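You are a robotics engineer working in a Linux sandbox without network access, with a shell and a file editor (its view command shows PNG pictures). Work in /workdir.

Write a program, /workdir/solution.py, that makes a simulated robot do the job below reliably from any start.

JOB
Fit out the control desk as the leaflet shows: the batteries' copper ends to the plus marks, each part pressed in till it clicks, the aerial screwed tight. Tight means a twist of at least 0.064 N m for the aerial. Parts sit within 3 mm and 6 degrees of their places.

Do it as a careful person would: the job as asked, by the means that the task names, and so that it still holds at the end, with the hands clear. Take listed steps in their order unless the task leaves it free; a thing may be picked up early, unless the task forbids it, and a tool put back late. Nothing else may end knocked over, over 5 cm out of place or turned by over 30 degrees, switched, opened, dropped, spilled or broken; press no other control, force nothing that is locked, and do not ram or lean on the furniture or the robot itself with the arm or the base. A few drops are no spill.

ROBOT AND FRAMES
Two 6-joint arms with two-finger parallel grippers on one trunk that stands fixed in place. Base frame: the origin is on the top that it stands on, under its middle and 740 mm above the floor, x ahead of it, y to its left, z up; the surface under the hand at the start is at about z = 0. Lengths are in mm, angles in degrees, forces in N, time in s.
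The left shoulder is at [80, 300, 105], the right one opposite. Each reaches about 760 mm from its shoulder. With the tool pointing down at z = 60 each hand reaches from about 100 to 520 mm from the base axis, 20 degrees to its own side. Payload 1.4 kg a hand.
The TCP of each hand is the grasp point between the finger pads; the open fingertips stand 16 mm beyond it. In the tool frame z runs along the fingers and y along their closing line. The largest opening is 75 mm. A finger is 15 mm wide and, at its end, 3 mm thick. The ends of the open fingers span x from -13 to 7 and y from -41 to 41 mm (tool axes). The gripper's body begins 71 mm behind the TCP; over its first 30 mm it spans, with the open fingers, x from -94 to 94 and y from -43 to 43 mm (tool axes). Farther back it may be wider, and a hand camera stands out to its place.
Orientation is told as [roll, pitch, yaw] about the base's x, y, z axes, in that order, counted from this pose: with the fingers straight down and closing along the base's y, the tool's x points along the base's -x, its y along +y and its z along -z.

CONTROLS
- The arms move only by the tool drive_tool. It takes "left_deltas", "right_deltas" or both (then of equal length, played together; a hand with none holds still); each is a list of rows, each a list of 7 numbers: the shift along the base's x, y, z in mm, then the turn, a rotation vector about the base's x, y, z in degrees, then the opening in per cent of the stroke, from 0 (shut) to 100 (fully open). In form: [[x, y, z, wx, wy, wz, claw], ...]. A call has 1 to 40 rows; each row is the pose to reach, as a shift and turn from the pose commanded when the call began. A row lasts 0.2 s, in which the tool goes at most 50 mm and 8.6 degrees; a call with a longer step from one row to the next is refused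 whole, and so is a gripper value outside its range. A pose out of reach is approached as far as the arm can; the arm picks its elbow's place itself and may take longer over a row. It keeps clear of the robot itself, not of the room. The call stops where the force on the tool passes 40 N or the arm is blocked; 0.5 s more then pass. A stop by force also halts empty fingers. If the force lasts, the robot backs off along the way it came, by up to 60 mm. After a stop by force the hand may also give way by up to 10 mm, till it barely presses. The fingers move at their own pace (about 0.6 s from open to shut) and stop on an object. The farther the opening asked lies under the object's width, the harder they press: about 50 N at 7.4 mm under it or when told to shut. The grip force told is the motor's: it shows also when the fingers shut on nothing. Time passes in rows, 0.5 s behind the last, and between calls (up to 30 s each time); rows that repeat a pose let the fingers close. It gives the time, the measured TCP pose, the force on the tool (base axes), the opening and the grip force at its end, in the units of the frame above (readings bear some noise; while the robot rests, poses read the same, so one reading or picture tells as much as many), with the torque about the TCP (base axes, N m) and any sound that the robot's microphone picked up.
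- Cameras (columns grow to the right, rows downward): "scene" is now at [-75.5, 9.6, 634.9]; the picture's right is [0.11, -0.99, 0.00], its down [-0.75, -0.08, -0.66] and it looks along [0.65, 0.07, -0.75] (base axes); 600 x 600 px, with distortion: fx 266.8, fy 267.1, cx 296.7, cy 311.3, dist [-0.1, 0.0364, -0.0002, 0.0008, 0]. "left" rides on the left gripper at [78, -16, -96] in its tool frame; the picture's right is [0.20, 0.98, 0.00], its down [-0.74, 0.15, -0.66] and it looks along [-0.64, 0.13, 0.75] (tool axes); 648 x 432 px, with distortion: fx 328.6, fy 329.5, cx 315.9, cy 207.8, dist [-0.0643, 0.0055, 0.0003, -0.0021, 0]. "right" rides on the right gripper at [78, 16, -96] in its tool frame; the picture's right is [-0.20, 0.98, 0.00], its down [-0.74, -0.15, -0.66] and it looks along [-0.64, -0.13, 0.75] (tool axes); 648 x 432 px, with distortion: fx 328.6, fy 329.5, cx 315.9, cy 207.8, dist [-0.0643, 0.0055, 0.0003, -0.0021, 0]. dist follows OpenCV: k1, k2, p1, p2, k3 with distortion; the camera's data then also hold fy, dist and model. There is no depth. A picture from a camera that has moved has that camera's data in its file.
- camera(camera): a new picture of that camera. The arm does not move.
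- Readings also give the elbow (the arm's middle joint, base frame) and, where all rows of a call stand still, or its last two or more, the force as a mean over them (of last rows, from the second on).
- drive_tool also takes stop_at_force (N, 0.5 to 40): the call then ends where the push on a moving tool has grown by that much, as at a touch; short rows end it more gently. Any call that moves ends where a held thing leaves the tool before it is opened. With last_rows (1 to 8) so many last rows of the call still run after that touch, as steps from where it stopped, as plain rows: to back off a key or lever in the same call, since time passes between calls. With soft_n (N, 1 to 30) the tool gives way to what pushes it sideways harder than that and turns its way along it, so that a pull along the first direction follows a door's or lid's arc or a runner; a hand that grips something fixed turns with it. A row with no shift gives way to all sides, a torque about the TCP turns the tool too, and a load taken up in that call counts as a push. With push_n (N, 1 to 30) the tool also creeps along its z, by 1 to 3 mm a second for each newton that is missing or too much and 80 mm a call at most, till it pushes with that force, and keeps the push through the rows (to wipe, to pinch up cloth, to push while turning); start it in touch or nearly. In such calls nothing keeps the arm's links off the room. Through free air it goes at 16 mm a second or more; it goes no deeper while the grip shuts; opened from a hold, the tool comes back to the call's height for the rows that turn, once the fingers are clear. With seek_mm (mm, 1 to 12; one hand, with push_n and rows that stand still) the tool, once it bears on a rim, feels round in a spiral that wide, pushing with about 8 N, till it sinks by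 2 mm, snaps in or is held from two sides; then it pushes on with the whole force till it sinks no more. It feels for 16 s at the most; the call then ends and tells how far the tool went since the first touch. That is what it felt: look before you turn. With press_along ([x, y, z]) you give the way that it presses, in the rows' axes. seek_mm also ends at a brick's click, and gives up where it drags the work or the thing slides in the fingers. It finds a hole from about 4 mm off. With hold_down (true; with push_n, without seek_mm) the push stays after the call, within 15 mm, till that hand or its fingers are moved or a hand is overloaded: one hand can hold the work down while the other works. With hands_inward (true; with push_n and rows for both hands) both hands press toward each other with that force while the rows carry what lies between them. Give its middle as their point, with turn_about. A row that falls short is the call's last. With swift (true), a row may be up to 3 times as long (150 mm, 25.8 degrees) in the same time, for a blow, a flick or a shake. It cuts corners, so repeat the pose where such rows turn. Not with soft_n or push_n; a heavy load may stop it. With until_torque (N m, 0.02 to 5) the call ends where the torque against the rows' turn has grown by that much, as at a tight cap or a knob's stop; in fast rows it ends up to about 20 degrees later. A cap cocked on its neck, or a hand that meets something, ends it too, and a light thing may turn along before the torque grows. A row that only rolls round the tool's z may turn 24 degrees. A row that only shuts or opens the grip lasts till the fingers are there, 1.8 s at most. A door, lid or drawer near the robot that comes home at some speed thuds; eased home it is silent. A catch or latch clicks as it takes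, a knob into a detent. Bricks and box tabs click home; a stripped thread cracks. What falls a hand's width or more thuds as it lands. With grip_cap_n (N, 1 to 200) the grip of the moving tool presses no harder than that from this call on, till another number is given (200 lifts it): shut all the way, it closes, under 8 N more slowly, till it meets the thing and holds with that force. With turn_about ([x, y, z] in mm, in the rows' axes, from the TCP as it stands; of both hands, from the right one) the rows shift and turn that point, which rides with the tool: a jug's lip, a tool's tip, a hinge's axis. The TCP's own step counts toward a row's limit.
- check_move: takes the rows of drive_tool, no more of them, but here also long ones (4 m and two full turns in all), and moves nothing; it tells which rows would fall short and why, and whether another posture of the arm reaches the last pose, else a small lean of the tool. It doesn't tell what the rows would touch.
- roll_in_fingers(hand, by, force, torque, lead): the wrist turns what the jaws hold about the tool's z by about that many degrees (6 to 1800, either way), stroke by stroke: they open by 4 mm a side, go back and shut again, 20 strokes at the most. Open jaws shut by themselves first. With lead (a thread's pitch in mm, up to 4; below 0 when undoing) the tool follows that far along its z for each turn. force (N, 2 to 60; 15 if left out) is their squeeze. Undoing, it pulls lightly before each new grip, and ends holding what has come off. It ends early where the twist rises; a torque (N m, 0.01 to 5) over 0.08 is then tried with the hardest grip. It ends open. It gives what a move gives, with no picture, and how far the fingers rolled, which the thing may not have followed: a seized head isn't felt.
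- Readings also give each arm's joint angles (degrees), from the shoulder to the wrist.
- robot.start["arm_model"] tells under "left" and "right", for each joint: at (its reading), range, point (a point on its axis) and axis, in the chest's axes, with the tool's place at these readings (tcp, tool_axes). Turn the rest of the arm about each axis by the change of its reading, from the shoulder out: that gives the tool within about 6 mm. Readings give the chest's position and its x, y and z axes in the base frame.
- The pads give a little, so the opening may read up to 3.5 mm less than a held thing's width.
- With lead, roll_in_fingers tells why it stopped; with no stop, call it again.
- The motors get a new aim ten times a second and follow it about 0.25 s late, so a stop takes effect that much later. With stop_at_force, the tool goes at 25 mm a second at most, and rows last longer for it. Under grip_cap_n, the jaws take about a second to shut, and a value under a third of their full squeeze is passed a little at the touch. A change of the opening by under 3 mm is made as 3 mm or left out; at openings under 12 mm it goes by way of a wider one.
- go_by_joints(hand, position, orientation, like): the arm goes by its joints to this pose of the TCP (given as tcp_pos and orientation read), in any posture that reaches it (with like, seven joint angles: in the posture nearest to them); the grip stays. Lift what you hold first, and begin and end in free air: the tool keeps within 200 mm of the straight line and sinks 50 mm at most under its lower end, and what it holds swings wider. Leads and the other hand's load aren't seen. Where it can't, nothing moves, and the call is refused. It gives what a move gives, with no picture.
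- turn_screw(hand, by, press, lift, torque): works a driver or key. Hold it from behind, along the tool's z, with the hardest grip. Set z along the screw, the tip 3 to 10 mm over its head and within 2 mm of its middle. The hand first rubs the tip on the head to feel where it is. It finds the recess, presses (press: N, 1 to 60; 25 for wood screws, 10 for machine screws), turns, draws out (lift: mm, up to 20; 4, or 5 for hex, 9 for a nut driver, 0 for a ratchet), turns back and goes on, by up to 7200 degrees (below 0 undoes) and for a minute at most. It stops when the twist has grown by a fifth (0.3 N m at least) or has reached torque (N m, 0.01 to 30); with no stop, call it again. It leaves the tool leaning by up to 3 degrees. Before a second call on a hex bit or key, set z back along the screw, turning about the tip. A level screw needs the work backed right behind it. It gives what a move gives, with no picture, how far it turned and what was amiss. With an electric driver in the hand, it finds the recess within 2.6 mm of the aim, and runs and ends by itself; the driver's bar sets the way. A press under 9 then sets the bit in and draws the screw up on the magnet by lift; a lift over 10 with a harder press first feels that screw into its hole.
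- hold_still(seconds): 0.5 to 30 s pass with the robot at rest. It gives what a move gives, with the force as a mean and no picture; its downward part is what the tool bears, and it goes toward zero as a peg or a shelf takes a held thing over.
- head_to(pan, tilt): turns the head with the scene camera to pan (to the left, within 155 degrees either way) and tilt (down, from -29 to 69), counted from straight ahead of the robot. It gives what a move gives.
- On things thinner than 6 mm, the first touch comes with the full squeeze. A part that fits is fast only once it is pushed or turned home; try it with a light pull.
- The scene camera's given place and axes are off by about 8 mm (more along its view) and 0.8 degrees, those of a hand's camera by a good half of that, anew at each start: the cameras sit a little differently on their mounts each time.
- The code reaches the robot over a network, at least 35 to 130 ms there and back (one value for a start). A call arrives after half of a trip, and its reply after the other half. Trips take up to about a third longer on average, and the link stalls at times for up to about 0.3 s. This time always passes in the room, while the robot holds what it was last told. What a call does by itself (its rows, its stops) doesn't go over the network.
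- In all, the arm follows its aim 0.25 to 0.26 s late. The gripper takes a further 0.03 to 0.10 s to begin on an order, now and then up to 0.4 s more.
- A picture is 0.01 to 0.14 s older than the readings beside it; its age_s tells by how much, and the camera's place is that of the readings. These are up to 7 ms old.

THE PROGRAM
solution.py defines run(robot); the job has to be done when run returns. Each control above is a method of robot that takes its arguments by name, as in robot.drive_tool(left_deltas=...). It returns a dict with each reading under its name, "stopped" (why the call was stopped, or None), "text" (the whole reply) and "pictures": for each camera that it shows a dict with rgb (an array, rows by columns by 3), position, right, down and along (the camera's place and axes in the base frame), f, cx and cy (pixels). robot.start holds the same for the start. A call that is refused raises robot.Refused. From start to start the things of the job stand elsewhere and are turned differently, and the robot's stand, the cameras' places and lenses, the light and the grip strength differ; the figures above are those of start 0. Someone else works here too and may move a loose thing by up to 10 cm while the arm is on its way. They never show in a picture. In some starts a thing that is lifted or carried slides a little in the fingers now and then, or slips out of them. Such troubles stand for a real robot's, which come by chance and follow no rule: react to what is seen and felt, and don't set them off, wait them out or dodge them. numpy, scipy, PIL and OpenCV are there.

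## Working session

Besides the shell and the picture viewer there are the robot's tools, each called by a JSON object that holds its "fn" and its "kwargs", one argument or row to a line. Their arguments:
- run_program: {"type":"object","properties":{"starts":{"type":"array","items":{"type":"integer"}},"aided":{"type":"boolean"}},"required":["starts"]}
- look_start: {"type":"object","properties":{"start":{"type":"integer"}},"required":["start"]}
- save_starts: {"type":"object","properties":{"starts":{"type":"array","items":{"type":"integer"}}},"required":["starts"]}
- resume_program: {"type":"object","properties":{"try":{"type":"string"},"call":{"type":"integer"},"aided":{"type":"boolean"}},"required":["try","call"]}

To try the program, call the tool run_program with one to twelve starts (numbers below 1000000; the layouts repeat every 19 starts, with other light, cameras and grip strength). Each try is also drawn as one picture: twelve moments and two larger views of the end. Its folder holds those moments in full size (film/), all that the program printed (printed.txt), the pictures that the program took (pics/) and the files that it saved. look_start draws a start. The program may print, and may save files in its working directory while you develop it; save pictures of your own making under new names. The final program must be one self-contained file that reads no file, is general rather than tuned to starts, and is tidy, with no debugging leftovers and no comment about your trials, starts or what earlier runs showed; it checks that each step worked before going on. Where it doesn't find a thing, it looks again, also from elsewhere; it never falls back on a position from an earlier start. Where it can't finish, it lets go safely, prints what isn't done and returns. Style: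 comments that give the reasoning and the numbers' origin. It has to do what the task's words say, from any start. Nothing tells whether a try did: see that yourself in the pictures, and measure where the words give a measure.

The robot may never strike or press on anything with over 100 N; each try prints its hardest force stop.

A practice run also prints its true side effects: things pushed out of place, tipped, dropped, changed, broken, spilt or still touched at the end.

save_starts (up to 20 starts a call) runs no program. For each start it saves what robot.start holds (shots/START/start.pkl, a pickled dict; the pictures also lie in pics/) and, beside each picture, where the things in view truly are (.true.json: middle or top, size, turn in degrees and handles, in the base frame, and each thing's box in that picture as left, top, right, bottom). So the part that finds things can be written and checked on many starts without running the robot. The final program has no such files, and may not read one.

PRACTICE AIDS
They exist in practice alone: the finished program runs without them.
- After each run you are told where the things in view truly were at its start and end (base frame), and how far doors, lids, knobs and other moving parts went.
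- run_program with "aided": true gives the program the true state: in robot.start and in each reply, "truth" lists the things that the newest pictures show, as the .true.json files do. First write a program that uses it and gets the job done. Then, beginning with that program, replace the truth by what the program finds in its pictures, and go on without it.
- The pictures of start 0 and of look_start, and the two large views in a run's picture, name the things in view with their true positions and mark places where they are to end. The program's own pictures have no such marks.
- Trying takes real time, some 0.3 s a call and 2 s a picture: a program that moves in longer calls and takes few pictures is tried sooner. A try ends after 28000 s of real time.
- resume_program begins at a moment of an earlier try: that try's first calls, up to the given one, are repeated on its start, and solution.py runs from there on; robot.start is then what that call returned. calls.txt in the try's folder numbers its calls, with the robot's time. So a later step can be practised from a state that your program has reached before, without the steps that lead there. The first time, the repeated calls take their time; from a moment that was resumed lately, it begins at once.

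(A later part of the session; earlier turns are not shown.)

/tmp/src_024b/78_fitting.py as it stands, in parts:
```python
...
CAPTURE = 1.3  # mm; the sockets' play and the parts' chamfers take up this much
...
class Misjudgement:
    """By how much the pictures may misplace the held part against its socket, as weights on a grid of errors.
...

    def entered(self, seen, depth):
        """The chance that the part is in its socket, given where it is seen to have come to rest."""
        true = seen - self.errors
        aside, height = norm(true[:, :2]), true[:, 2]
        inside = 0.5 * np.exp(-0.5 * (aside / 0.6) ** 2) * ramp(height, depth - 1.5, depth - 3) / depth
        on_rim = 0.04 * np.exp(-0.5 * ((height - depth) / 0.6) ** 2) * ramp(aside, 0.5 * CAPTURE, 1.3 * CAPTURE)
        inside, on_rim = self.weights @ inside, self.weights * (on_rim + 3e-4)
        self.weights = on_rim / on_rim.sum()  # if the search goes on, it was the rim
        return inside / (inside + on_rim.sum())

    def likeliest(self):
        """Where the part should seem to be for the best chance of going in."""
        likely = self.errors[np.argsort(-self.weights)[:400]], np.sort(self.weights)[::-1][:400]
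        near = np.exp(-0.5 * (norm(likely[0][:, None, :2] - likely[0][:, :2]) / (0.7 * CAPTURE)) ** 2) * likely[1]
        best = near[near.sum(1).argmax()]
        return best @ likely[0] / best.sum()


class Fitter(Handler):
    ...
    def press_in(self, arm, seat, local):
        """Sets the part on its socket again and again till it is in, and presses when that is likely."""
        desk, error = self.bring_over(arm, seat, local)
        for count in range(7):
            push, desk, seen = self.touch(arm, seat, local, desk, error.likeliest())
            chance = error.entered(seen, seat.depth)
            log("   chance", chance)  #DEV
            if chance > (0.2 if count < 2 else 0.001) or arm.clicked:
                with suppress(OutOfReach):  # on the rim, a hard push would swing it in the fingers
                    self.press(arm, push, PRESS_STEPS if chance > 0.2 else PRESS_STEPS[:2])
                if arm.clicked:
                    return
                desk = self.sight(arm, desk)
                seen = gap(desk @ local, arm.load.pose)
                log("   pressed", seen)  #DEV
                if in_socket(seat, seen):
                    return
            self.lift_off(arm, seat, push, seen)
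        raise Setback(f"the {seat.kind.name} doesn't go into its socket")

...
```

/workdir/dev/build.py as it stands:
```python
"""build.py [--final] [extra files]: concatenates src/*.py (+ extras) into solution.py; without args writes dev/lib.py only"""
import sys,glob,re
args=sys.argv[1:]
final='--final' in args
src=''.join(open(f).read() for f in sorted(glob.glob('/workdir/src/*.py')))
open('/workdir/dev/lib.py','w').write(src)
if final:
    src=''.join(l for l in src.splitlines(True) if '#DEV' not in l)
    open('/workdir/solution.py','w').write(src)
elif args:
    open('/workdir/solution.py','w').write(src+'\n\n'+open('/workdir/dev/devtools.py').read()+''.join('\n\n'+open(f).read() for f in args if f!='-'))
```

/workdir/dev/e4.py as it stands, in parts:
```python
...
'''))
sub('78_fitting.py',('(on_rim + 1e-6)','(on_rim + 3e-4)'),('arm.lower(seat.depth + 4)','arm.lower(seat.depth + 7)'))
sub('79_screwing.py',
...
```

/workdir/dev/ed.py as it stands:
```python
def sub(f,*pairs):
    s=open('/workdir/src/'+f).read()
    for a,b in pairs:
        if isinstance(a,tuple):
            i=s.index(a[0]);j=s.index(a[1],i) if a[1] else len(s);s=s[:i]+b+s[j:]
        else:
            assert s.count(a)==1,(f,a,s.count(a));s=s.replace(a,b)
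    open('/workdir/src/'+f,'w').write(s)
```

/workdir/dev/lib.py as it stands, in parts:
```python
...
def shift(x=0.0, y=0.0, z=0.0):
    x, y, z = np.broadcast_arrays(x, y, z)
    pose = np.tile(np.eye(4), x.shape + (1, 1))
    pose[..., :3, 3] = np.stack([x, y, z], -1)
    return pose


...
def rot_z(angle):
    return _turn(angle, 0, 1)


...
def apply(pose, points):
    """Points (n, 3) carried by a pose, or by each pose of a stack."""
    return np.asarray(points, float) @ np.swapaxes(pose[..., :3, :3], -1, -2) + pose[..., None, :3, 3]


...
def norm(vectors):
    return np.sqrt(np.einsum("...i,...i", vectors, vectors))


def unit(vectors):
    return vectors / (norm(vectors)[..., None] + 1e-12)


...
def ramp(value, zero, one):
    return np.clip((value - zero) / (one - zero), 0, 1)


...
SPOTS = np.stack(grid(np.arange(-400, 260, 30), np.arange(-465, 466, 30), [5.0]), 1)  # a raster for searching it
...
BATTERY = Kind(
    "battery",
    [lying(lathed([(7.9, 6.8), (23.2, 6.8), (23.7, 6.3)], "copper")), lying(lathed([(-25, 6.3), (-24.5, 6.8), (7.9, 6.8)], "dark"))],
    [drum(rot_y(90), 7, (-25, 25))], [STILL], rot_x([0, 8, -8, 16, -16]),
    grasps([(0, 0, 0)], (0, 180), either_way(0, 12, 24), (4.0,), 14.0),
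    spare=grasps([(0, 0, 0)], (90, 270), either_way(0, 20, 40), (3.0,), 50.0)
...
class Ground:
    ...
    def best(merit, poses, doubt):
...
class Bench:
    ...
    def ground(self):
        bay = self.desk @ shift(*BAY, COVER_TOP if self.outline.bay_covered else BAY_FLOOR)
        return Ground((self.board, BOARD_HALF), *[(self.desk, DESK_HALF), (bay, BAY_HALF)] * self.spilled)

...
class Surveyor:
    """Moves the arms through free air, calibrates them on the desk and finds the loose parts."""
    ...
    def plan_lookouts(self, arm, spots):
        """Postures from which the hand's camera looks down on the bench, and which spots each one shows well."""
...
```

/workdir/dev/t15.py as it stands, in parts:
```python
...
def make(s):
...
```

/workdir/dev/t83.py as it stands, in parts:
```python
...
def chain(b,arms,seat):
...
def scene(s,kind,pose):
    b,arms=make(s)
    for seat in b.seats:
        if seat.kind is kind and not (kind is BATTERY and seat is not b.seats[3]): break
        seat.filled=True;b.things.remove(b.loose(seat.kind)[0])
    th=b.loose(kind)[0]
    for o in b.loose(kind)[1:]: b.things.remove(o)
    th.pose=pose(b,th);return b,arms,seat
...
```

```bash
cd /workdir/dev; cat ../src/79_screwing.py; for r in 022 023 024; do for d in ../runs/${r}_start*; do awk -v d=$d '/^PLAN/{k=$2" "$3} /touch/{t=$0} /chance/{ if ($2+0<0.2) print d, k, t, $2}' $d/dev.txt; done; done | cut -c9-150 | head -70
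```

```text
# ---------------------------------------------------------------------------
# The aerial: onto its stud, then round and round in strokes of the wrist
# ---------------------------------------------------------------------------

THREAD = 1080.0  # degrees from where the thread takes to where it is tight
THREAD_RISE = 3.0  # mm that the aerial sinks on that way
STROKE = 21  # poses, 8 degrees apart
TWIST = 0.08  # N m; ends a stroke. The stop comes late, so the twist goes on rising till the pads slip
SQUEEZE = 36.0  # N; the pads then slip at 0.15 to 0.26 N m: well over the 0.064 asked for, and the thread bears it
SLEEVE = inverse(AERIAL.holds[0])  # how the aerial lies in the fingers that turn it
SLEEVE_OPEN = AERIAL.widths[0] + 2 * SLACK + 2


class Screwer(Fitter):
    turned = 0.0  # degrees that the aerial has been screwed on

    def put_on(self, arm, seat, local):
        """Slips the held aerial over its stud. Nothing clicks here, so this goes by feel: a first touch
        well to the side gives the height of the stud's top, and over the stud it sinks 5 mm below that."""
        self.turned = 0.0
        desk, error = self.bring_over(arm, seat, local)
        # Along the pads' closing line a touch doesn't swing it in the fingers.
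        aside, top = 3.5 * unit(arm.tool[:3, 1] * [1, 1, 0]), -np.inf
        for _ in range(8):
            push, desk, seen = self.touch(arm, seat, local, desk, aside)
            heights = np.array([arm.tool[2, 3], seen[2]])  # as felt and as seen
            if (top - heights > (3.0, 1.5)).all():
                push.to(0.0)
                return
            error.entered(seen, seat.depth)
            self.lift_off(arm, seat, push, seen)
            aside, top = error.likeliest(), heights
        raise Setback("the aerial doesn't go onto its stud")

    def stroke(self, arm, tools):
        """Takes the aerial at the first of the tool poses and turns it till the last, or till the twist rises.

        Ends open and turned back. Gives how far it turned.
        """
        arm.ease(tools[0], 1)
        aims = arm.reading_for(tools)
        aims[:, :3, 3] += (arm.aim - aims[0])[:3, 3]  # the arm's sag stays made up for
        try:
            arm.grip(0, grip_cap_n=SQUEEZE)
            if not 6 < arm.width < AERIAL.widths[0] + 1.5:  # the rod above the sleeve will do as well
                raise Setback("the fingers missed the aerial")
            start = arm.read
            with suppress(Stopped):
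                # Aiming 2.5 mm low keeps a light push on it, so that the thread takes.
                arm.play(shift(z=-2.5) @ aims[[*range(1, len(aims)), -1]], until_torque=TWIST)
            turned = -gap(start, arm.read)[5]
            log("   stroke", turned, self.turned, "M", arm.moment * 1000, "F", arm.force, "w", arm.width, arm.sounds)  #DEV
            self.turned += turned
        finally:
            arm.grip(SLEEVE_OPEN, grip_cap_n=200)
        arm.play(aims[min(max(round(turned / 8), 0), len(aims) - 1)::-1])
        return turned

    def tighten(self, seat):
        """It is tight once, near the thread's end, the twist has stopped three strokes in a row at their start."""
        bench, back = self.bench, back_off(AERIAL, SLEEVE)
        ways = [turning_room(bench, arm, seat, SLEEVE) for arm in self.arms]
        poses, arm = max(zip(ways, self.arms), key=lambda way: min(len(way[0]), STROKE))
        if len(poses) < 4:
            raise Setback("there is no room to turn the aerial")
        holds = poses[max(len(poses) - STROKE, 0) // 2:][:STROKE] @ inverse(SLEEVE)
        span = 8.0 * (len(holds) - 1)

        def tools(desk):
            return shift(z=THREAD_RISE * max(1 - self.turned / THREAD, 0)) @ desk @ holds

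        self.reach(arm, way_in(tools(bench.desk)[0], back)[[3, 0]], SLEEVE_OPEN)
        desk, stops = self.inspect(arm, seat)[0], 0
        self.close_in(arm, tools(desk)[0], back)
        try:
            for _ in range(int(1.5 * THREAD / span) + 6):
                stops = stops + 1 if self.stroke(arm, tools(desk)) < min(0.75 * span, 50) else 0
                if stops == 3:
                    break
                desk = self.see_desk(arm, arm.look(), desk)
            seat.home = stops == 3 and self.turned > 0.8 * THREAD
        finally:
            arm.straight(arm.tool @ shift(*back), 9.0)
        self.inspect(arm, seat)
        if not seat.home:
            raise Setback("the aerial doesn't come tight as it should")
023_start100 arming plug    touch [ 1.8  1.3 11.2  0.6 -0.3  0.1] of 13 z 81.47 0.08
023_start104 battery cover    touch [ 2.3 -0.9  5.7  0.4 -0.7 -0.3] of 6.2 z 75.8 0.0
023_start88 battery [435.6    touch [ 0.8  2.3 10.7  0.6 -0.4  0.4] of 10 z 55.66 0.0
023_start88 battery [435.6    touch [ 0.5  1.  10.8  0.6 -0.2  0.1] of 10 z 55.54 0.0
023_start88 battery [145.2    touch [ 0.8  0.6 11.5  1.4 -0.1  0.1] of 10 z 55.01 0.0
023_start90 battery [340.6    touch [-0.4  0.6 11.  -0.   0.   0.1] of 10 z 55.27 0.01
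023_start91 arming plug    touch [ 2.8  1.3 10.4  0.5 -1.1 -0.1] of 13 z 81.27 0.14
023_start91 arming plug    touch [ 2.9  1.6 10.5  0.3 -0.6 -0.2] of 13 z 81.82 0.0
023_start91 arming plug    touch [ 0.8  2.6 12.6  0.6 -0.7  0.3] of 13 z 83.62 0.0
023_start91 arming plug    touch [ 2.8  1.6 10.6  0.4 -0.   0. ] of 13 z 81.97 0.0
023_start91 arming plug    touch [ 2.5  2.  11.1  0.3 -0.6  0.2] of 13 z 82.45 0.0
023_start91 arming plug    touch [ 2.7  1.6 10.4  0.4 -0.4 -0.1] of 13 z 81.99 0.0
023_start91 arming plug    touch [ 2.   1.7 11.5  0.1 -0.2  0.3] of 13 z 82.93 0.0
023_start91 arming plug    touch [ 0.7  0.2 12.3  0.  -0.1 -0.2] of 13 z 84.05 0.03
023_start91 arming plug    touch [ 1.  -0.7 12.3  0.1 -0.2  0.1] of 13 z 83.82 0.0
023_start92 battery [254.5    touch [-0.7  0.4 11.7 -0.   0.1  0.1] of 10 z 55.83 0.0
023_start93 arming plug    touch [ 0.3  1.3 14.8  0.6 -0.6  0.3] of 13 z 86.78 0.0
023_start94 battery [362.1    touch [-0.5  1.   9.6 -0.1 -0.4  0.3] of 10 z 52.54 0.02
023_start94 battery [362.1    touch [ 1.   0.9  9.5  3.6 -0.5  0.2] of 10 z 52.31 0.0
023_start94 battery [200.9    touch [ 0.6  0.2 11.2  0.6 -0.3 -0.1] of 10 z 53.8 0.0
024_start101 battery cover    touch [-1.2 -2.8  5.8 -0.2 -0.1  0.3] of 6.2 z 74.06 0.09
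024_start102 battery [254.    touch [-0.2 -0.5 12.4 -0.2  0.2 -0. ] of 10 z 56.27 0.0
024_start102 battery [254.    touch [-0.6  1.6 12.4 -0.3 -0.1 -0.1] of 10 z 56.28 0.0
024_start102 battery [254.    touch [ 0.3 -0.2 12.2 -0.1  0.4 -0.2] of 10 z 56.16 0.0
024_start102 arming plug    touch [ 2.1 -0.2 10.9  0.5 -0.8 -0.5] of 13 z 84.23 0.15
024_start102 arming plug    touch [-0.1  2.4 12.7  1.  -0.4  0.2] of 13 z 86.07 0.0
024_start102 arming plug    touch [-2.3 -1.3 12.7  0.5  0.3  0.8] of 13 z 86.37 0.0
024_start102 arming plug    touch [-1.1  0.8 12.7  0.1  0.2 -0. ] of 13 z 86.5 0.0
024_start102 arming plug    touch [-3.1 -0.3 12.7  0.1  1.4  0.9] of 13 z 86.3 0.0
024_start102 arming plug    touch [ 0.3  1.6 12.7  0.3 -0.2  0.4] of 13 z 86.17 0.0
024_start102 arming plug    touch [-3.3 -0.8 12.8  0.5  0.1  0.9] of 13 z 86.1 0.0
024_start103 arming plug    touch [-1.2  0.9 12.4  0.2  0.4  0.2] of 13 z 83.48 0.04
024_start107 battery [57.5    touch [ 0.9  1.1 11.1  1.1 -0.2 -0.1] of 10 z 55.37 0.0
024_start109 battery [133.3    touch [ 1.5 -0.9 11.4 -0.2 -0.5 -0.1] of 10 z 55.37 0.0
024_start94 battery [    touch [ 0.4  1.8  9.9 -0.2  0.1  0.1] of 10 z 53.98 0.1
024_start96 battery [367.7    touch [ 0.5 -0.4 10.2  1.1  0.1  0.2] of 10 z 55.38 0.05
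024_start96 battery [367.7    touch [ 0.2 -0.1  9.8  0.3  0.  -0.1] of 10 z 54.65 0.0
024_start98 battery [182.8    touch [-0.1  0.4 11.7 -0.3 -0.   0.1] of 10 z 55.94 0.01
024_start98 joystick module    touch [-0.2 -2.1 15.3 -0.3  0.1  0. ] of 14 z 82.91 0.0
```

```bash
cd /workdir/dev; for r in 021 022 023 024; do for d in ../runs/${r}_start*; do [ -f $d/dev.txt ] && awk -v d=$d '/^PLAN/{k=$2; h=$(NF-3)" "$(NF-2)} /touch/{t=$0} /chance/{ if (k=="arming") print d, h, t, $2} /pressed/{ if (k=="arming") print "        ",$0}' $d/dev.txt; done; done | cut -c9-150 | grep -v "start91\|start102"; sed -n '/PLAN arming/,/PLAN joy/p' ../runs/023_start91/dev.txt | grep "aim\|touch\|pressed\|chance\|PLAN\|heard" | cut -c1-150
```

```text
021_start76 right 7    touch [ 2.   0.2  8.   0.4 -0.5 -0.2] of 13 z 79.48 0.89
    pressed [ 2.2  1.1  6.5  3.5 -3.5 -0.3]
021_start77 left 8    touch [ 0.2 -0.3 16.3  1.7 -0.1 -0.3] of 13 z 82.09 0.01
021_start77 left 8    touch [ 0.4 -0.2 12.5 -0.3 -0.5  0.1] of 13 z 77.49 0.74
021_start79 right 1    touch [ 0.6  1.2 12.9  0.2  0.2 -0. ] of 13 z 81.43 0.12
021_start79 right 1    touch [-0.8 -1.4 17.7  0.3 -0.3 -0.3] of 13 z 86.15 0.0
021_start79 right 1    touch [ 0.4  1.4  9.7  0.2 -0.4  0.4] of 13 z 77.8 0.83
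021_start80 right 0    touch [-0.4  0.9  6.1 -0.1  0.1  0. ] of 13 z 78.23 0.96
021_start81 left 8    touch [-0.8 -1.5 11.5 -0.9  0.3 -0.1] of 13 z 83.06 0.1
021_start81 left 8    touch [ -5.3  -8.2  12.7 -11.9   7.7  -0.1] of 13 z 85.45 0.0
021_start81 left 8    touch [-0.3 -0.9 11.1 -1.8  0.6  0.1] of 13 z 86.61 0.02
    pressed [ 0.4 -1.   9.8  0.  -0.7 -0. ]
021_start81 right 8    touch [-5.3 11.4 14.1 20.6 10.7 -0.6] of 13 z 83.94 0.0
021_start81 right 8    touch [-1.3  0.3 11.   0.3  0.   0.1] of 13 z 86.2 0.89
    pressed [-7.2  4.6 -9.3  9.7  6.4  0.6]
021_start81 left 8    touch [ 0.9 -0.3 15.1 -0.   0.1  0.1] of 13 z 85.6 0.04
021_start81 left 8    touch [-0.1  0.2 15.3 -0.  -0.5 -0. ] of 13 z 85.8 0.0
021_start81 left 8    touch [ 0.3 -0.5 14.1 -0.6 -0.8 -0.7] of 13 z 82.15 0.0
021_start82 right 8    touch [ 0.3  0.5 11.8 -0.  -0.3  0.3] of 13 z 82.5 0.4
021_start83 right 7    touch [ 0.7  0.7  8.9  0.4 -0.2 -0.1] of 13 z 83.3 0.92
    pressed [-0.2  0.   3.6  0.5  0.1 -0.3]
021_start84 right 2    touch [-0.1 -1.2  8.2 -0.1 -0.2  0.1] of 13 z 79.81 0.9
021_start85 right 7    touch [ 3.3  2.7  5.8  2.1 -2.5 -0.2] of 13 z 79.08 0.65
    pressed [ 2.1  1.6  3.7  2.  -2.6 -0.2]
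021_start85 right 7    touch [ 1.8  1.6  6.   1.1 -1.1 -0.2] of 13 z 76.88 0.91
    pressed [ 1.6  2.1  4.2  3.1 -2.4  0.1]
021_start85 right 7    touch [ 1.4  1.4  5.3  0.2 -0.3 -0.4] of 13 z 76.64 0.93
    pressed [ 0.7  0.8  4.2  0.9 -0.9 -0.5]
021_start86 right 8    touch [ 0.3  1.5 13.2 -0.  -0.5  0.1] of 13 z 83.01 0.04
021_start86 right 8    touch [ 0.6  0.3 12.2 -0.1 -0.4  0.4] of 13 z 80.6 0.06
021_start86 right 8    touch [ 0.6  0.2 12.4  0.4 -0.2  0.2] of 13 z 80.8 0.0
021_start86 right 8    touch [-1.6  8.5 11.6 12.9  3.3  0.1] of 13 z 82.19 0.0
021_start86 right 8    touch [-0.4 -0.1 14.7  0.3  0.2  0. ] of 13 z 88.24 0.0
021_start86 right 8    touch [ 0.  -0.6 14.1 -0.6 -0.4 -0.2] of 13 z 88.22 0.0
021_start86 right 8    touch [-1.8  0.1 13.9 -0.1 -0.6  0.4] of 13 z 88.23 0.0
021_start86 right 8    touch [ 0.9  0.8 14.4 -0.3 -0.5  0.2] of 13 z 86.69 0.03
021_start86 right 8    touch [ 0.6 -0.1 14.5  0.2 -0.1  0. ] of 13 z 86.97 0.0
021_start86 right 8    touch [ 0.4 -0.1 14.2 -1.  -0.1 -0.2] of 13 z 86.99 0.0
021_start86 right 8    touch [-0.1 -0.6 14.5  0.3 -0.6 -0. ] of 13 z 87.08 0.0
021_start86 right 8    touch [ 0.3  1.3 14.1 -0.1 -0.3 -0.1] of 13 z 86.68 0.0
021_start86 right 8    touch [ 1.  -0.1 14.4 -0.1 -0.7  0.1] of 13 z 86.69 0.0
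021_start86 right 8    touch [ 2.2 -0.2 14.6 -0.1 -0.7  0.1] of 13 z 86.99 0.0
021_start86 right 8    touch [-0.2  1.6 14.1 -0.3 -0.4  0.2] of 13 z 89.49 0.01
021_start86 right 8    touch [ 0.8 -1.3 13.8 -0.3 -0.1  0. ] of 13 z 89.31 0.0
021_start86 right 8    touch [ 0.3  1.  13.7  1.1 -0.4  0. ] of 13 z 89.4 0.0
021_start86 right 8    touch [-0.6  0.5 13.6  0.5  0.1 -0.2] of 13 z 89.12 0.0
021_start86 right 8    touch [-0.4 -0.3 13.4 -0.5 -0.4  0.2] of 13 z 89.16 0.0
021_start86 right 8    touch [ 1.6 -0.6 13.6 -0.1 -0.  -0.2] of 13 z 89.23 0.0
021_start86 right 8    touch [ 0.  -2.7 13.4 -1.9 -0.4 -0.1] of 13 z 89.15 0.0
021_start86 right 8    touch [ 1.1  1.9 16.5  0.2 -0.3 -0.2] of 13 z 86.48 0.0
021_start86 right 8    touch [-1.  -0.4 10.   0.1 -0.4  0.5] of 13 z 80.32 0.92
021_start87 left 8    touch [ 0.1 -0.1 12.4 -0.2 -0.2 -0. ] of 13 z 81.65 0.36
023_start100 right 7    touch [ 1.8  1.3 11.2  0.6 -0.3  0.1] of 13 z 81.47 0.08
023_start100 right 7    touch [ 2.3  1.7  4.6  0.6 -0.8 -0.2] of 13 z 74.5 0.87
    pressed [ 1.8  1.   4.1  1.3 -1.5 -0.1]
023_start104 right 7    touch [ 3.   1.1  5.4 -0.2 -0.  -0.3] of 13 z 75.95 0.84
    pressed [ 1.6  0.6  3.8  0.  -0.2 -0.4]
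023_start105 right 7    touch [ 0.9  0.1  9.1  0.6 -0.2  0.1] of 13 z 79.54 0.92
023_start106 right 7    touch [ 1.   2.7  8.   0.6 -0.9 -0.3] of 13 z 79.59 0.87
    pressed [ 0.8  2.   4.5  0.9 -1.4 -0.1]
023_start88 right 2    touch [ 0.8  0.7  8.3  0.3 -0.   0.3] of 13 z 81.17 0.92
023_start89 right 0    touch [-0.4  0.   3.2  0.3 -0.2  0.2] of 13 z 76.27 0.97
023_start90 right 2    touch [ 0.3  0.3  5.6  0.3 -0.2 -0.3] of 13 z 76.6 0.97
    pressed [ 2.3  2.6  3.9  0.6 -0.9 -0.2]
023_start93 right 2    touch [ 0.3  1.3 14.8  0.6 -0.6  0.3] of 13 z 86.78 0.0
023_start93 right 2    touch [-1.3 -1.2  7.4 -0.6  0.5  0.1] of 13 z 79.19 0.97
023_start97 right 7    touch [ 1.7  2.   9.   0.4 -0.5  0. ] of 13 z 80.09 0.85
    pressed [ 1.1  1.1  5.4  2.5 -1.9 -0.1]
024_start101 right 7    touch [ 1.   0.1  4.5  0.1 -0.9  0.2] of 13 z 75.48 0.95
024_start103 right 2    touch [-1.2  0.9 12.4  0.2  0.4  0.2] of 13 z 83.48 0.04
024_start103 right 2    touch [ 0.7  0.7  8.5  0.3 -0.4 -0.2] of 13 z 79.36 0.97
024_start107 right 2    touch [-0.7 -0.6 10.5 -0.6  0.4  0.2] of 13 z 83.28 0.56
024_start109 right 0    touch [ 0.3  0.7  9.7 -0.3 -0.2 -0.2] of 13 z 81.65 0.73
024_start92 left 2    touch [-1.   0.3 11.6  0.2  0.9 -0.3] of 13 z 82.91 0.29
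    pressed [ 1.1  0.1  8.6  0.4  0.8 -0.3]
024_start94 right 7    touch [ 1.1  0.7 10.6  0.8  1.   1.6] of 13 z 82.45 0.47
    pressed [ 1.   0.1  4.4  1.3 -0.3  1.3]
024_start95 right 7    touch [ 1.6  0.9  6.7  0.4 -0.8 -0.2] of 13 z 76.3 0.94
    pressed [ 0.6  0.5  3.6  0.7 -0.2  0.1]
024_start96 right 2    touch [ 0.7  1.   8.   0.2 -0.3  0. ] of 13 z 81.97 0.93
024_start98 right 0    touch [-0.2  0.6  7.8  0.4 -0.2  0.1] of 13 z 81.34 0.94
024_start99 right 0    touch [ 0.6 -0.8  3.3 -0.1 -0.4  0.2] of 13 z 76.52 0.96
PLAN arming plug [ 230.4 -224.9   17.9] right 22 131.34 True
PLAN arming plug [ 202.3 -127.7   17.9] right 7 50.41 False
   aim [-0. -0. -0.]
   touch [ 2.8  1.3 10.4  0.5 -1.1 -0.1] of 13 z 81.27
   chance 0.14
   aim [ 0.9  0.7 -1.9]
   touch [ 2.9  1.6 10.5  0.3 -0.6 -0.2] of 13 z 81.82
   chance 0.0
   aim [ 0.9  0.8 -2.2]
   touch [ 0.8  2.6 12.6  0.6 -0.7  0.3] of 13 z 83.62
   chance 0.0
   aim [ 0.8  0.4 -1.7]
   touch [ 2.8  1.6 10.6  0.4 -0.   0. ] of 13 z 81.97
   chance 0.0
   aim [ 0.8  0.4 -1.9]
   touch [ 2.5  2.  11.1  0.3 -0.6  0.2] of 13 z 82.45
   chance 0.0
   aim [ 0.8  0.4 -1.9]
   touch [ 2.7  1.6 10.4  0.4 -0.4 -0.1] of 13 z 81.99
   chance 0.0
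   aim [ 0.8  0.4 -2. ]
   touch [ 2.   1.7 11.5  0.1 -0.2  0.3] of 13 z 82.93
   chance 0.0
PLAN arming plug [ 350.9 -172.6   17.9] right 7 74.29 False
   aim [-0. -0.  0.]
   touch [ 0.7  0.2 12.3  0.  -0.1 -0.2] of 13 z 84.05
   chance 0.03
   aim [-0.7 -0.4 -0.4]
   touch [ 1.  -0.7 12.3  0.1 -0.2  0.1] of 13 z 83.82
   chance 0.0
   aim [ 1.2  1.6 -0.7]
   touch [ 2.4  2.6  5.2  0.6 -0.8 -0.2] of 13 z 76.55
   chance 0.9
   pressed [ 2.3  2.6  3.9  0.6 -0.9 -0.2]
  #519 drive r 4r [-14.6 -12.5 -18.2  -3.2   3.9  -0.    0. ] t 646.2 [352.6 -18.8  77.7] [ -3.  -18.4  45.1] [ 3.5  2.9 15.6] 16.6 !! heard: snap sto
PLAN joystick module [452.7 -58.   25.4] right 16 154.26 True
```

```bash
cd /workdir/dev; cat > /tmp/e.py <<'E'
from ed import sub
sub('78_fitting.py',
(('    def entered(self, seen, depth):','    def likeliest'),
'''    def entered(self, seen, depth, tested=0.0):
        """The chance that the part is in its socket, given where it is seen to have come to rest.

        tested: from this chance on the matter is put to the test, so if the search then goes on, it was the rim.
        """
        true = seen - self.errors
        aside, height = norm(true[:, :2]), true[:, 2]
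        inside = 0.5 * np.exp(-0.5 * (aside / 0.6) ** 2) * ramp(height, depth - 1.2, depth - 2.4) / depth
        on_rim = 0.04 * np.exp(-0.5 * ((height - depth) / 0.6) ** 2) * ramp(aside, 0.5 * CAPTURE, 1.3 * CAPTURE) + 3e-4
        chance = self.weights @ inside / (self.weights @ (inside + on_rim))
        self.weights *= on_rim + inside * (chance <= tested)
        self.weights /= self.weights.sum()
        return chance

'''),
('''            chance = error.entered(seen, seat.depth)
''','''            tested = 0.2 if count < 2 else 0.001
            chance = error.entered(seen, seat.depth, tested)
'''),
('if chance > (0.2 if count < 2 else 0.001) or arm.clicked','if chance > tested or arm.clicked'))
E
PYTHONPATH=.:$PYTHONPATH python3 /tmp/e.py; python3 build.py; sed -n 1,200p data.py | head -70; cat > /tmp/z.py <<'E'
from data import *
for seq in ([(2.8,1.3,10.4),(2.9,1.6,10.5),(.8,2.6,12.6),(2.8,1.6,10.6)],[(2.1,-.2,10.9),(-.1,2.4,12.7),(2.1,-.2,10.9)],[(1.8,1.3,11.2),(2.3,1.7,4.6)]):
  for sight in ((.55,.45,-.7),(.7,.4,-.55)):
    e=Misjudgement(unit(np.array(sight)));o=[]
    for c,s in enumerate(seq):
        o.append((round(e.entered(np.array(s),13,.2 if c<2 else .001),2),e.likeliest().round(1).tolist()))
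    print(o)
E
PYTHONPATH=.:$PYTHONPATH python3 /tmp/z.py
```

```text
import sys,pickle,glob,json,os
sys.path.insert(0,'/workdir/dev')
from lib import *
np.set_printoptions(precision=1,suppress=True,linewidth=220)
def picfiles(run): return [f for f in sorted(glob.glob(f'/workdir/runs/{run}/pics/*.png'),key=lambda f:int(os.path.basename(f).split('_')[0])) if not os.path.basename(f).startswith('000')]
def loadpic(f):
    j=json.load(open(f[:-4]+'.json'));j['rgb']=cv2.imread(f)[...,::-1].copy()
    if 'f' not in j: print(list(j))
    return j
def records(run,tags=None):
    F=picfiles(run);out=[]
    with open(f'/workdir/runs/{run}/keep.pkl','rb') as fh:
        while True:
            try: tag,k=pickle.load(fh)
            except EOFError: break
            if tags and tag not in tags: continue
            for a,b in list(k.items()):
                if isinstance(b,dict) and 'cam' in b and b['n']:
                    k[a]=View(loadpic(F[b['n']-1]),b['pose'],b['balance']);k[a].file=F[b['n']-1];k[a].n=b['n']
            out.append((tag,k))
    return out
def crop(view,point,half=60,scale=4,overlay=None,label=None):
    c=view.project(np.array([point],float))[0];x0,y0=np.round(c-half).astype(int)
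    M=np.array([[scale,0,-x0*scale+(scale-1)/2],[0,scale,-y0*scale+(scale-1)/2]],float)
    im=cv2.warpAffine(view.picture['rgb'][...,::-1],M,(int(2*half*scale),)*2,flags=cv2.INTER_CUBIC)
    for px,col in overlay or []:
        for p in px@M[:,:2].T+M[:,2]: cv2.circle(im,tuple(int(round(v*4)) for v in p),4,col,-1,cv2.LINE_AA,2)
    im=im[::-1,::-1].copy()
    if label: cv2.putText(im,label,(3,14),0,0.45,(0,255,255),1,cv2.LINE_AA)
    return im
def sheet(ims,cols,out='/workdir/v/a.png'):
    ims=list(ims)
    while len(ims)%cols: ims.append(ims[0]*0)
    cv2.imwrite(out,np.vstack([np.hstack(ims[i:i+cols]) for i in range(0,len(ims),cols)]))
K={k.name:k for k in KINDS}
def board_of(s):
    from layouts import layout
    L={t['name']:t for t in layout(s%19)};return shift(*L['radio board']['centre'][:2],9)@rot_z(L['radio board']['yaw']+90)
def prepared(run):
    s=int(run.split('start')[1]);R=records(run);B=board_of(s)
    end=[k for t,k in R if t=='end'][0];desk=desk_pose(*end['cal'][18:]);bal={}
    for t,k in R:
        if 'view' not in k: continue
        v=k['view'];cover_hand(v,v.pose@inverse(end['mounts'][k['hand']]),k['width'])
        if t=='desk' and k['hand'] not in bal:
            pts=apply(k['fit'],np.c_[(*grid(np.arange(-110,111,10.),[-62,26,62]),np.zeros(69))])
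            px=v.project(pts);bal[k['hand']]=neutralising(v.lookup(v.picture['rgb'],px[v.shows(px)]))
        v.balance=np.float32(bal[k['hand']])
    return R,B,desk
def P(pos,ori):
    T=shift(*pos);T[:3,:3]=Rotation.from_euler('xyz',ori,degrees=True).as_matrix()@TOOL_DOWN[:3,:3];return T
[(np.float64(0.06), [0.9, 0.8, -2.1]), (np.float64(0.02), [0.9, 0.8, -2.3]), (np.float64(0.0), [1.6, 0.9, -1.2]), (np.float64(0.27), [0.8, 0.5, -2.0])]
[(np.float64(0.16), [1.3, 0.8, -1.8]), (np.float64(0.08), [1.1, 0.7, -2.1]), (np.float64(0.0), [2.4, 1.2, -0.4]), (np.float64(0.59), [0.9, 0.4, -1.9])]
[(np.float64(0.09), [0.8, 0.8, -1.6]), (np.float64(0.0), [0.8, 0.3, -0.7]), (np.float64(0.29), [0.4, 0.5, -1.4])]
[(np.float64(0.13), [1.2, 0.8, -1.4]), (np.float64(0.0), [1.2, 0.3, -0.5]), (np.float64(0.4), [0.4, 0.5, -1.4])]
[(np.float64(0.07), [0.4, 0.4, -1.3]), (np.float64(0.83), [0.4, 0.4, -1.3])]
[(np.float64(0.1), [0.5, 0.3, -1.2]), (np.float64(0.88), [0.5, 0.3, -1.2])]
```

```bash
cd /workdir/dev; cat > /tmp/z.py <<'E'
from t83 import *
for p in ((-22,176),(-30,100),(0,-170),(-40,-200),(20,90)):
  for yaw in (0,60,120):
    b,arms,seat=scene(13,BATTERY,lambda b,t:shift(*p,7)@rot_z(yaw));t0=time.time();print('battery',p,yaw,chain(b,arms,seat),'%.0fs'%(time.time()-t0),flush=True)
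b,arms=make(13)
S=Surveyor.__new__(Surveyor);S.bench=b;S.robot=arms[0].robot;S.arms=arms
spots=apply(b.board,SPOTS);spots[:,2]=b.ground().height(spots)+5
t0=time.time();best=np.max([S.plan_lookouts(a,spots)[1].max(0) for a in arms],0);print(time.time()-t0)
print(np.round(best.reshape(22,-1)*9).astype(int))
E
PYTHONPATH=.:$PYTHONPATH python3 /tmp/z.py
```

```text
battery (-22, 176) 0 l5/77>r5/6 2s
battery (-22, 176) 60 l10/95>r5/5 1s
battery (-22, 176) 120 l0/49 0s
battery (-30, 100) 0 r7/37 0s
battery (-30, 100) 60 l12/90>r5/5 1s
battery (-30, 100) 120 l22/129>r5/6 1s
battery (0, -170) 0 r5/5 0s
battery (0, -170) 60 r5/27 0s
battery (0, -170) 120 r10/132>r5/5 1s
battery (-40, -200) 0 r5/30 0s
battery (-40, -200) 60 r7/31 0s
battery (-40, -200) 120 r1/93>r5/7 1s
battery (20, 90) 0 xl0/61 1s
battery (20, 90) 60 l12/121>r5/5 1s
battery (20, 90) 120 r15/101>r5/6 1s
0.2185821533203125
[[0 0 0 9 9 9 8 6 4 5 6 8 9 9 9 9 7 7 7 7 9 9 9 9 8 6 5 4 2 8 9 9]
 [0 0 9 9 9 9 8 7 5 6 7 8 9 9 9 9 9 8 8 9 9 9 9 9 8 7 6 4 7 8 9 9]
 [9 9 9 9 9 9 9 7 6 5 6 7 8 9 9 9 9 9 9 9 9 9 9 8 7 6 5 6 7 9 9 9]
 [9 9 9 9 9 9 9 7 6 6 7 8 9 9 9 9 9 9 9 9 9 9 9 9 8 7 6 6 7 9 9 9]
 [9 9 9 9 9 9 8 0 0 7 8 9 9 9 9 9 9 9 9 9 9 9 9 9 9 8 7 0 0 8 9 9]
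 [9 9 9 9 9 9 9 0 0 8 9 9 9 9 9 9 9 9 9 9 9 9 9 9 9 9 8 0 0 9 9 9]
 [9 9 9 9 9 9 9 9 8 9 9 9 9 9 9 9 9 9 9 9 9 9 9 9 9 9 9 8 9 9 9 9]
 [9 9 9 9 9 9 9 9 9 9 9 9 9 9 9 9 9 9 9 9 9 9 9 9 9 9 9 9 9 9 9 9]
 [9 9 9 9 9 9 9 9 9 9 9 9 9 9 9 9 9 9 9 9 9 9 9 9 9 9 9 9 9 9 9 9]
 [9 9 9 9 9 9 9 9 9 9 9 9 9 9 9 9 9 9 9 9 9 9 9 9 9 9 9 9 9 9 9 9]
 [9 9 9 9 9 9 9 0 9 9 9 9 9 9 9 9 9 9 9 9 9 9 9 9 9 9 9 9 9 9 9 9]
 [9 9 9 9 9 9 9 9 9 9 9 0 0 0 0 0 0 0 0 9 9 9 9 9 9 9 9 9 9 9 9 9]
 [9 9 9 9 9 9 9 9 9 9 9 0 0 0 0 0 0 0 0 9 9 9 9 9 9 9 9 9 9 9 9 9]
 [9 9 9 9 9 9 9 9 9 9 9 9 0 0 0 0 0 0 0 9 9 9 9 9 9 9 9 9 9 9 9 9]
 [9 9 9 9 9 9 9 9 9 9 9 9 0 0 0 0 0 0 0 9 9 9 9 9 9 9 9 9 9 9 9 9]
 [9 9 9 9 9 9 9 9 9 9 9 9 9 9 9 9 9 9 9 9 9 9 9 9 9 9 9 9 9 9 9 9]
 [9 9 9 9 9 9 9 9 9 9 9 9 9 9 9 9 9 9 9 9 9 9 9 9 9 9 9 9 9 9 9 9]
 [9 9 9 9 9 9 9 9 9 9 9 9 9 9 9 9 9 9 9 9 9 9 9 9 9 9 9 9 9 9 9 9]
 [9 9 9 9 9 9 9 9 9 9 9 9 9 9 9 9 9 9 9 9 9 9 9 9 9 9 9 9 9 9 9 9]
 [9 9 9 9 9 9 9 8 9 9 9 9 9 9 9 9 9 9 9 9 9 9 9 9 9 9 9 9 8 9 9 9]
 [9 9 9 9 9 9 7 7 8 0 0 0 0 0 0 0 0 0 0 0 0 0 0 9 9 9 9 8 7 7 9 9]
 [9 9 9 9 9 9 9 6 9 0 0 0 0 0 0 0 0 0 0 0 0 0 0 9 9 9 9 9 6 9 9 9]]
```

```bash
cd /workdir/dev; python3 build.py - ; python3 chk.py ../solution.py | tail -5
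```

```text
undefined []
unused ['run']
unused attrs ['h', 'truth']
edges ['eye']
long lines [2196, 2647, 2741, 2747, 2748, 2749, 2751, 2752]
```

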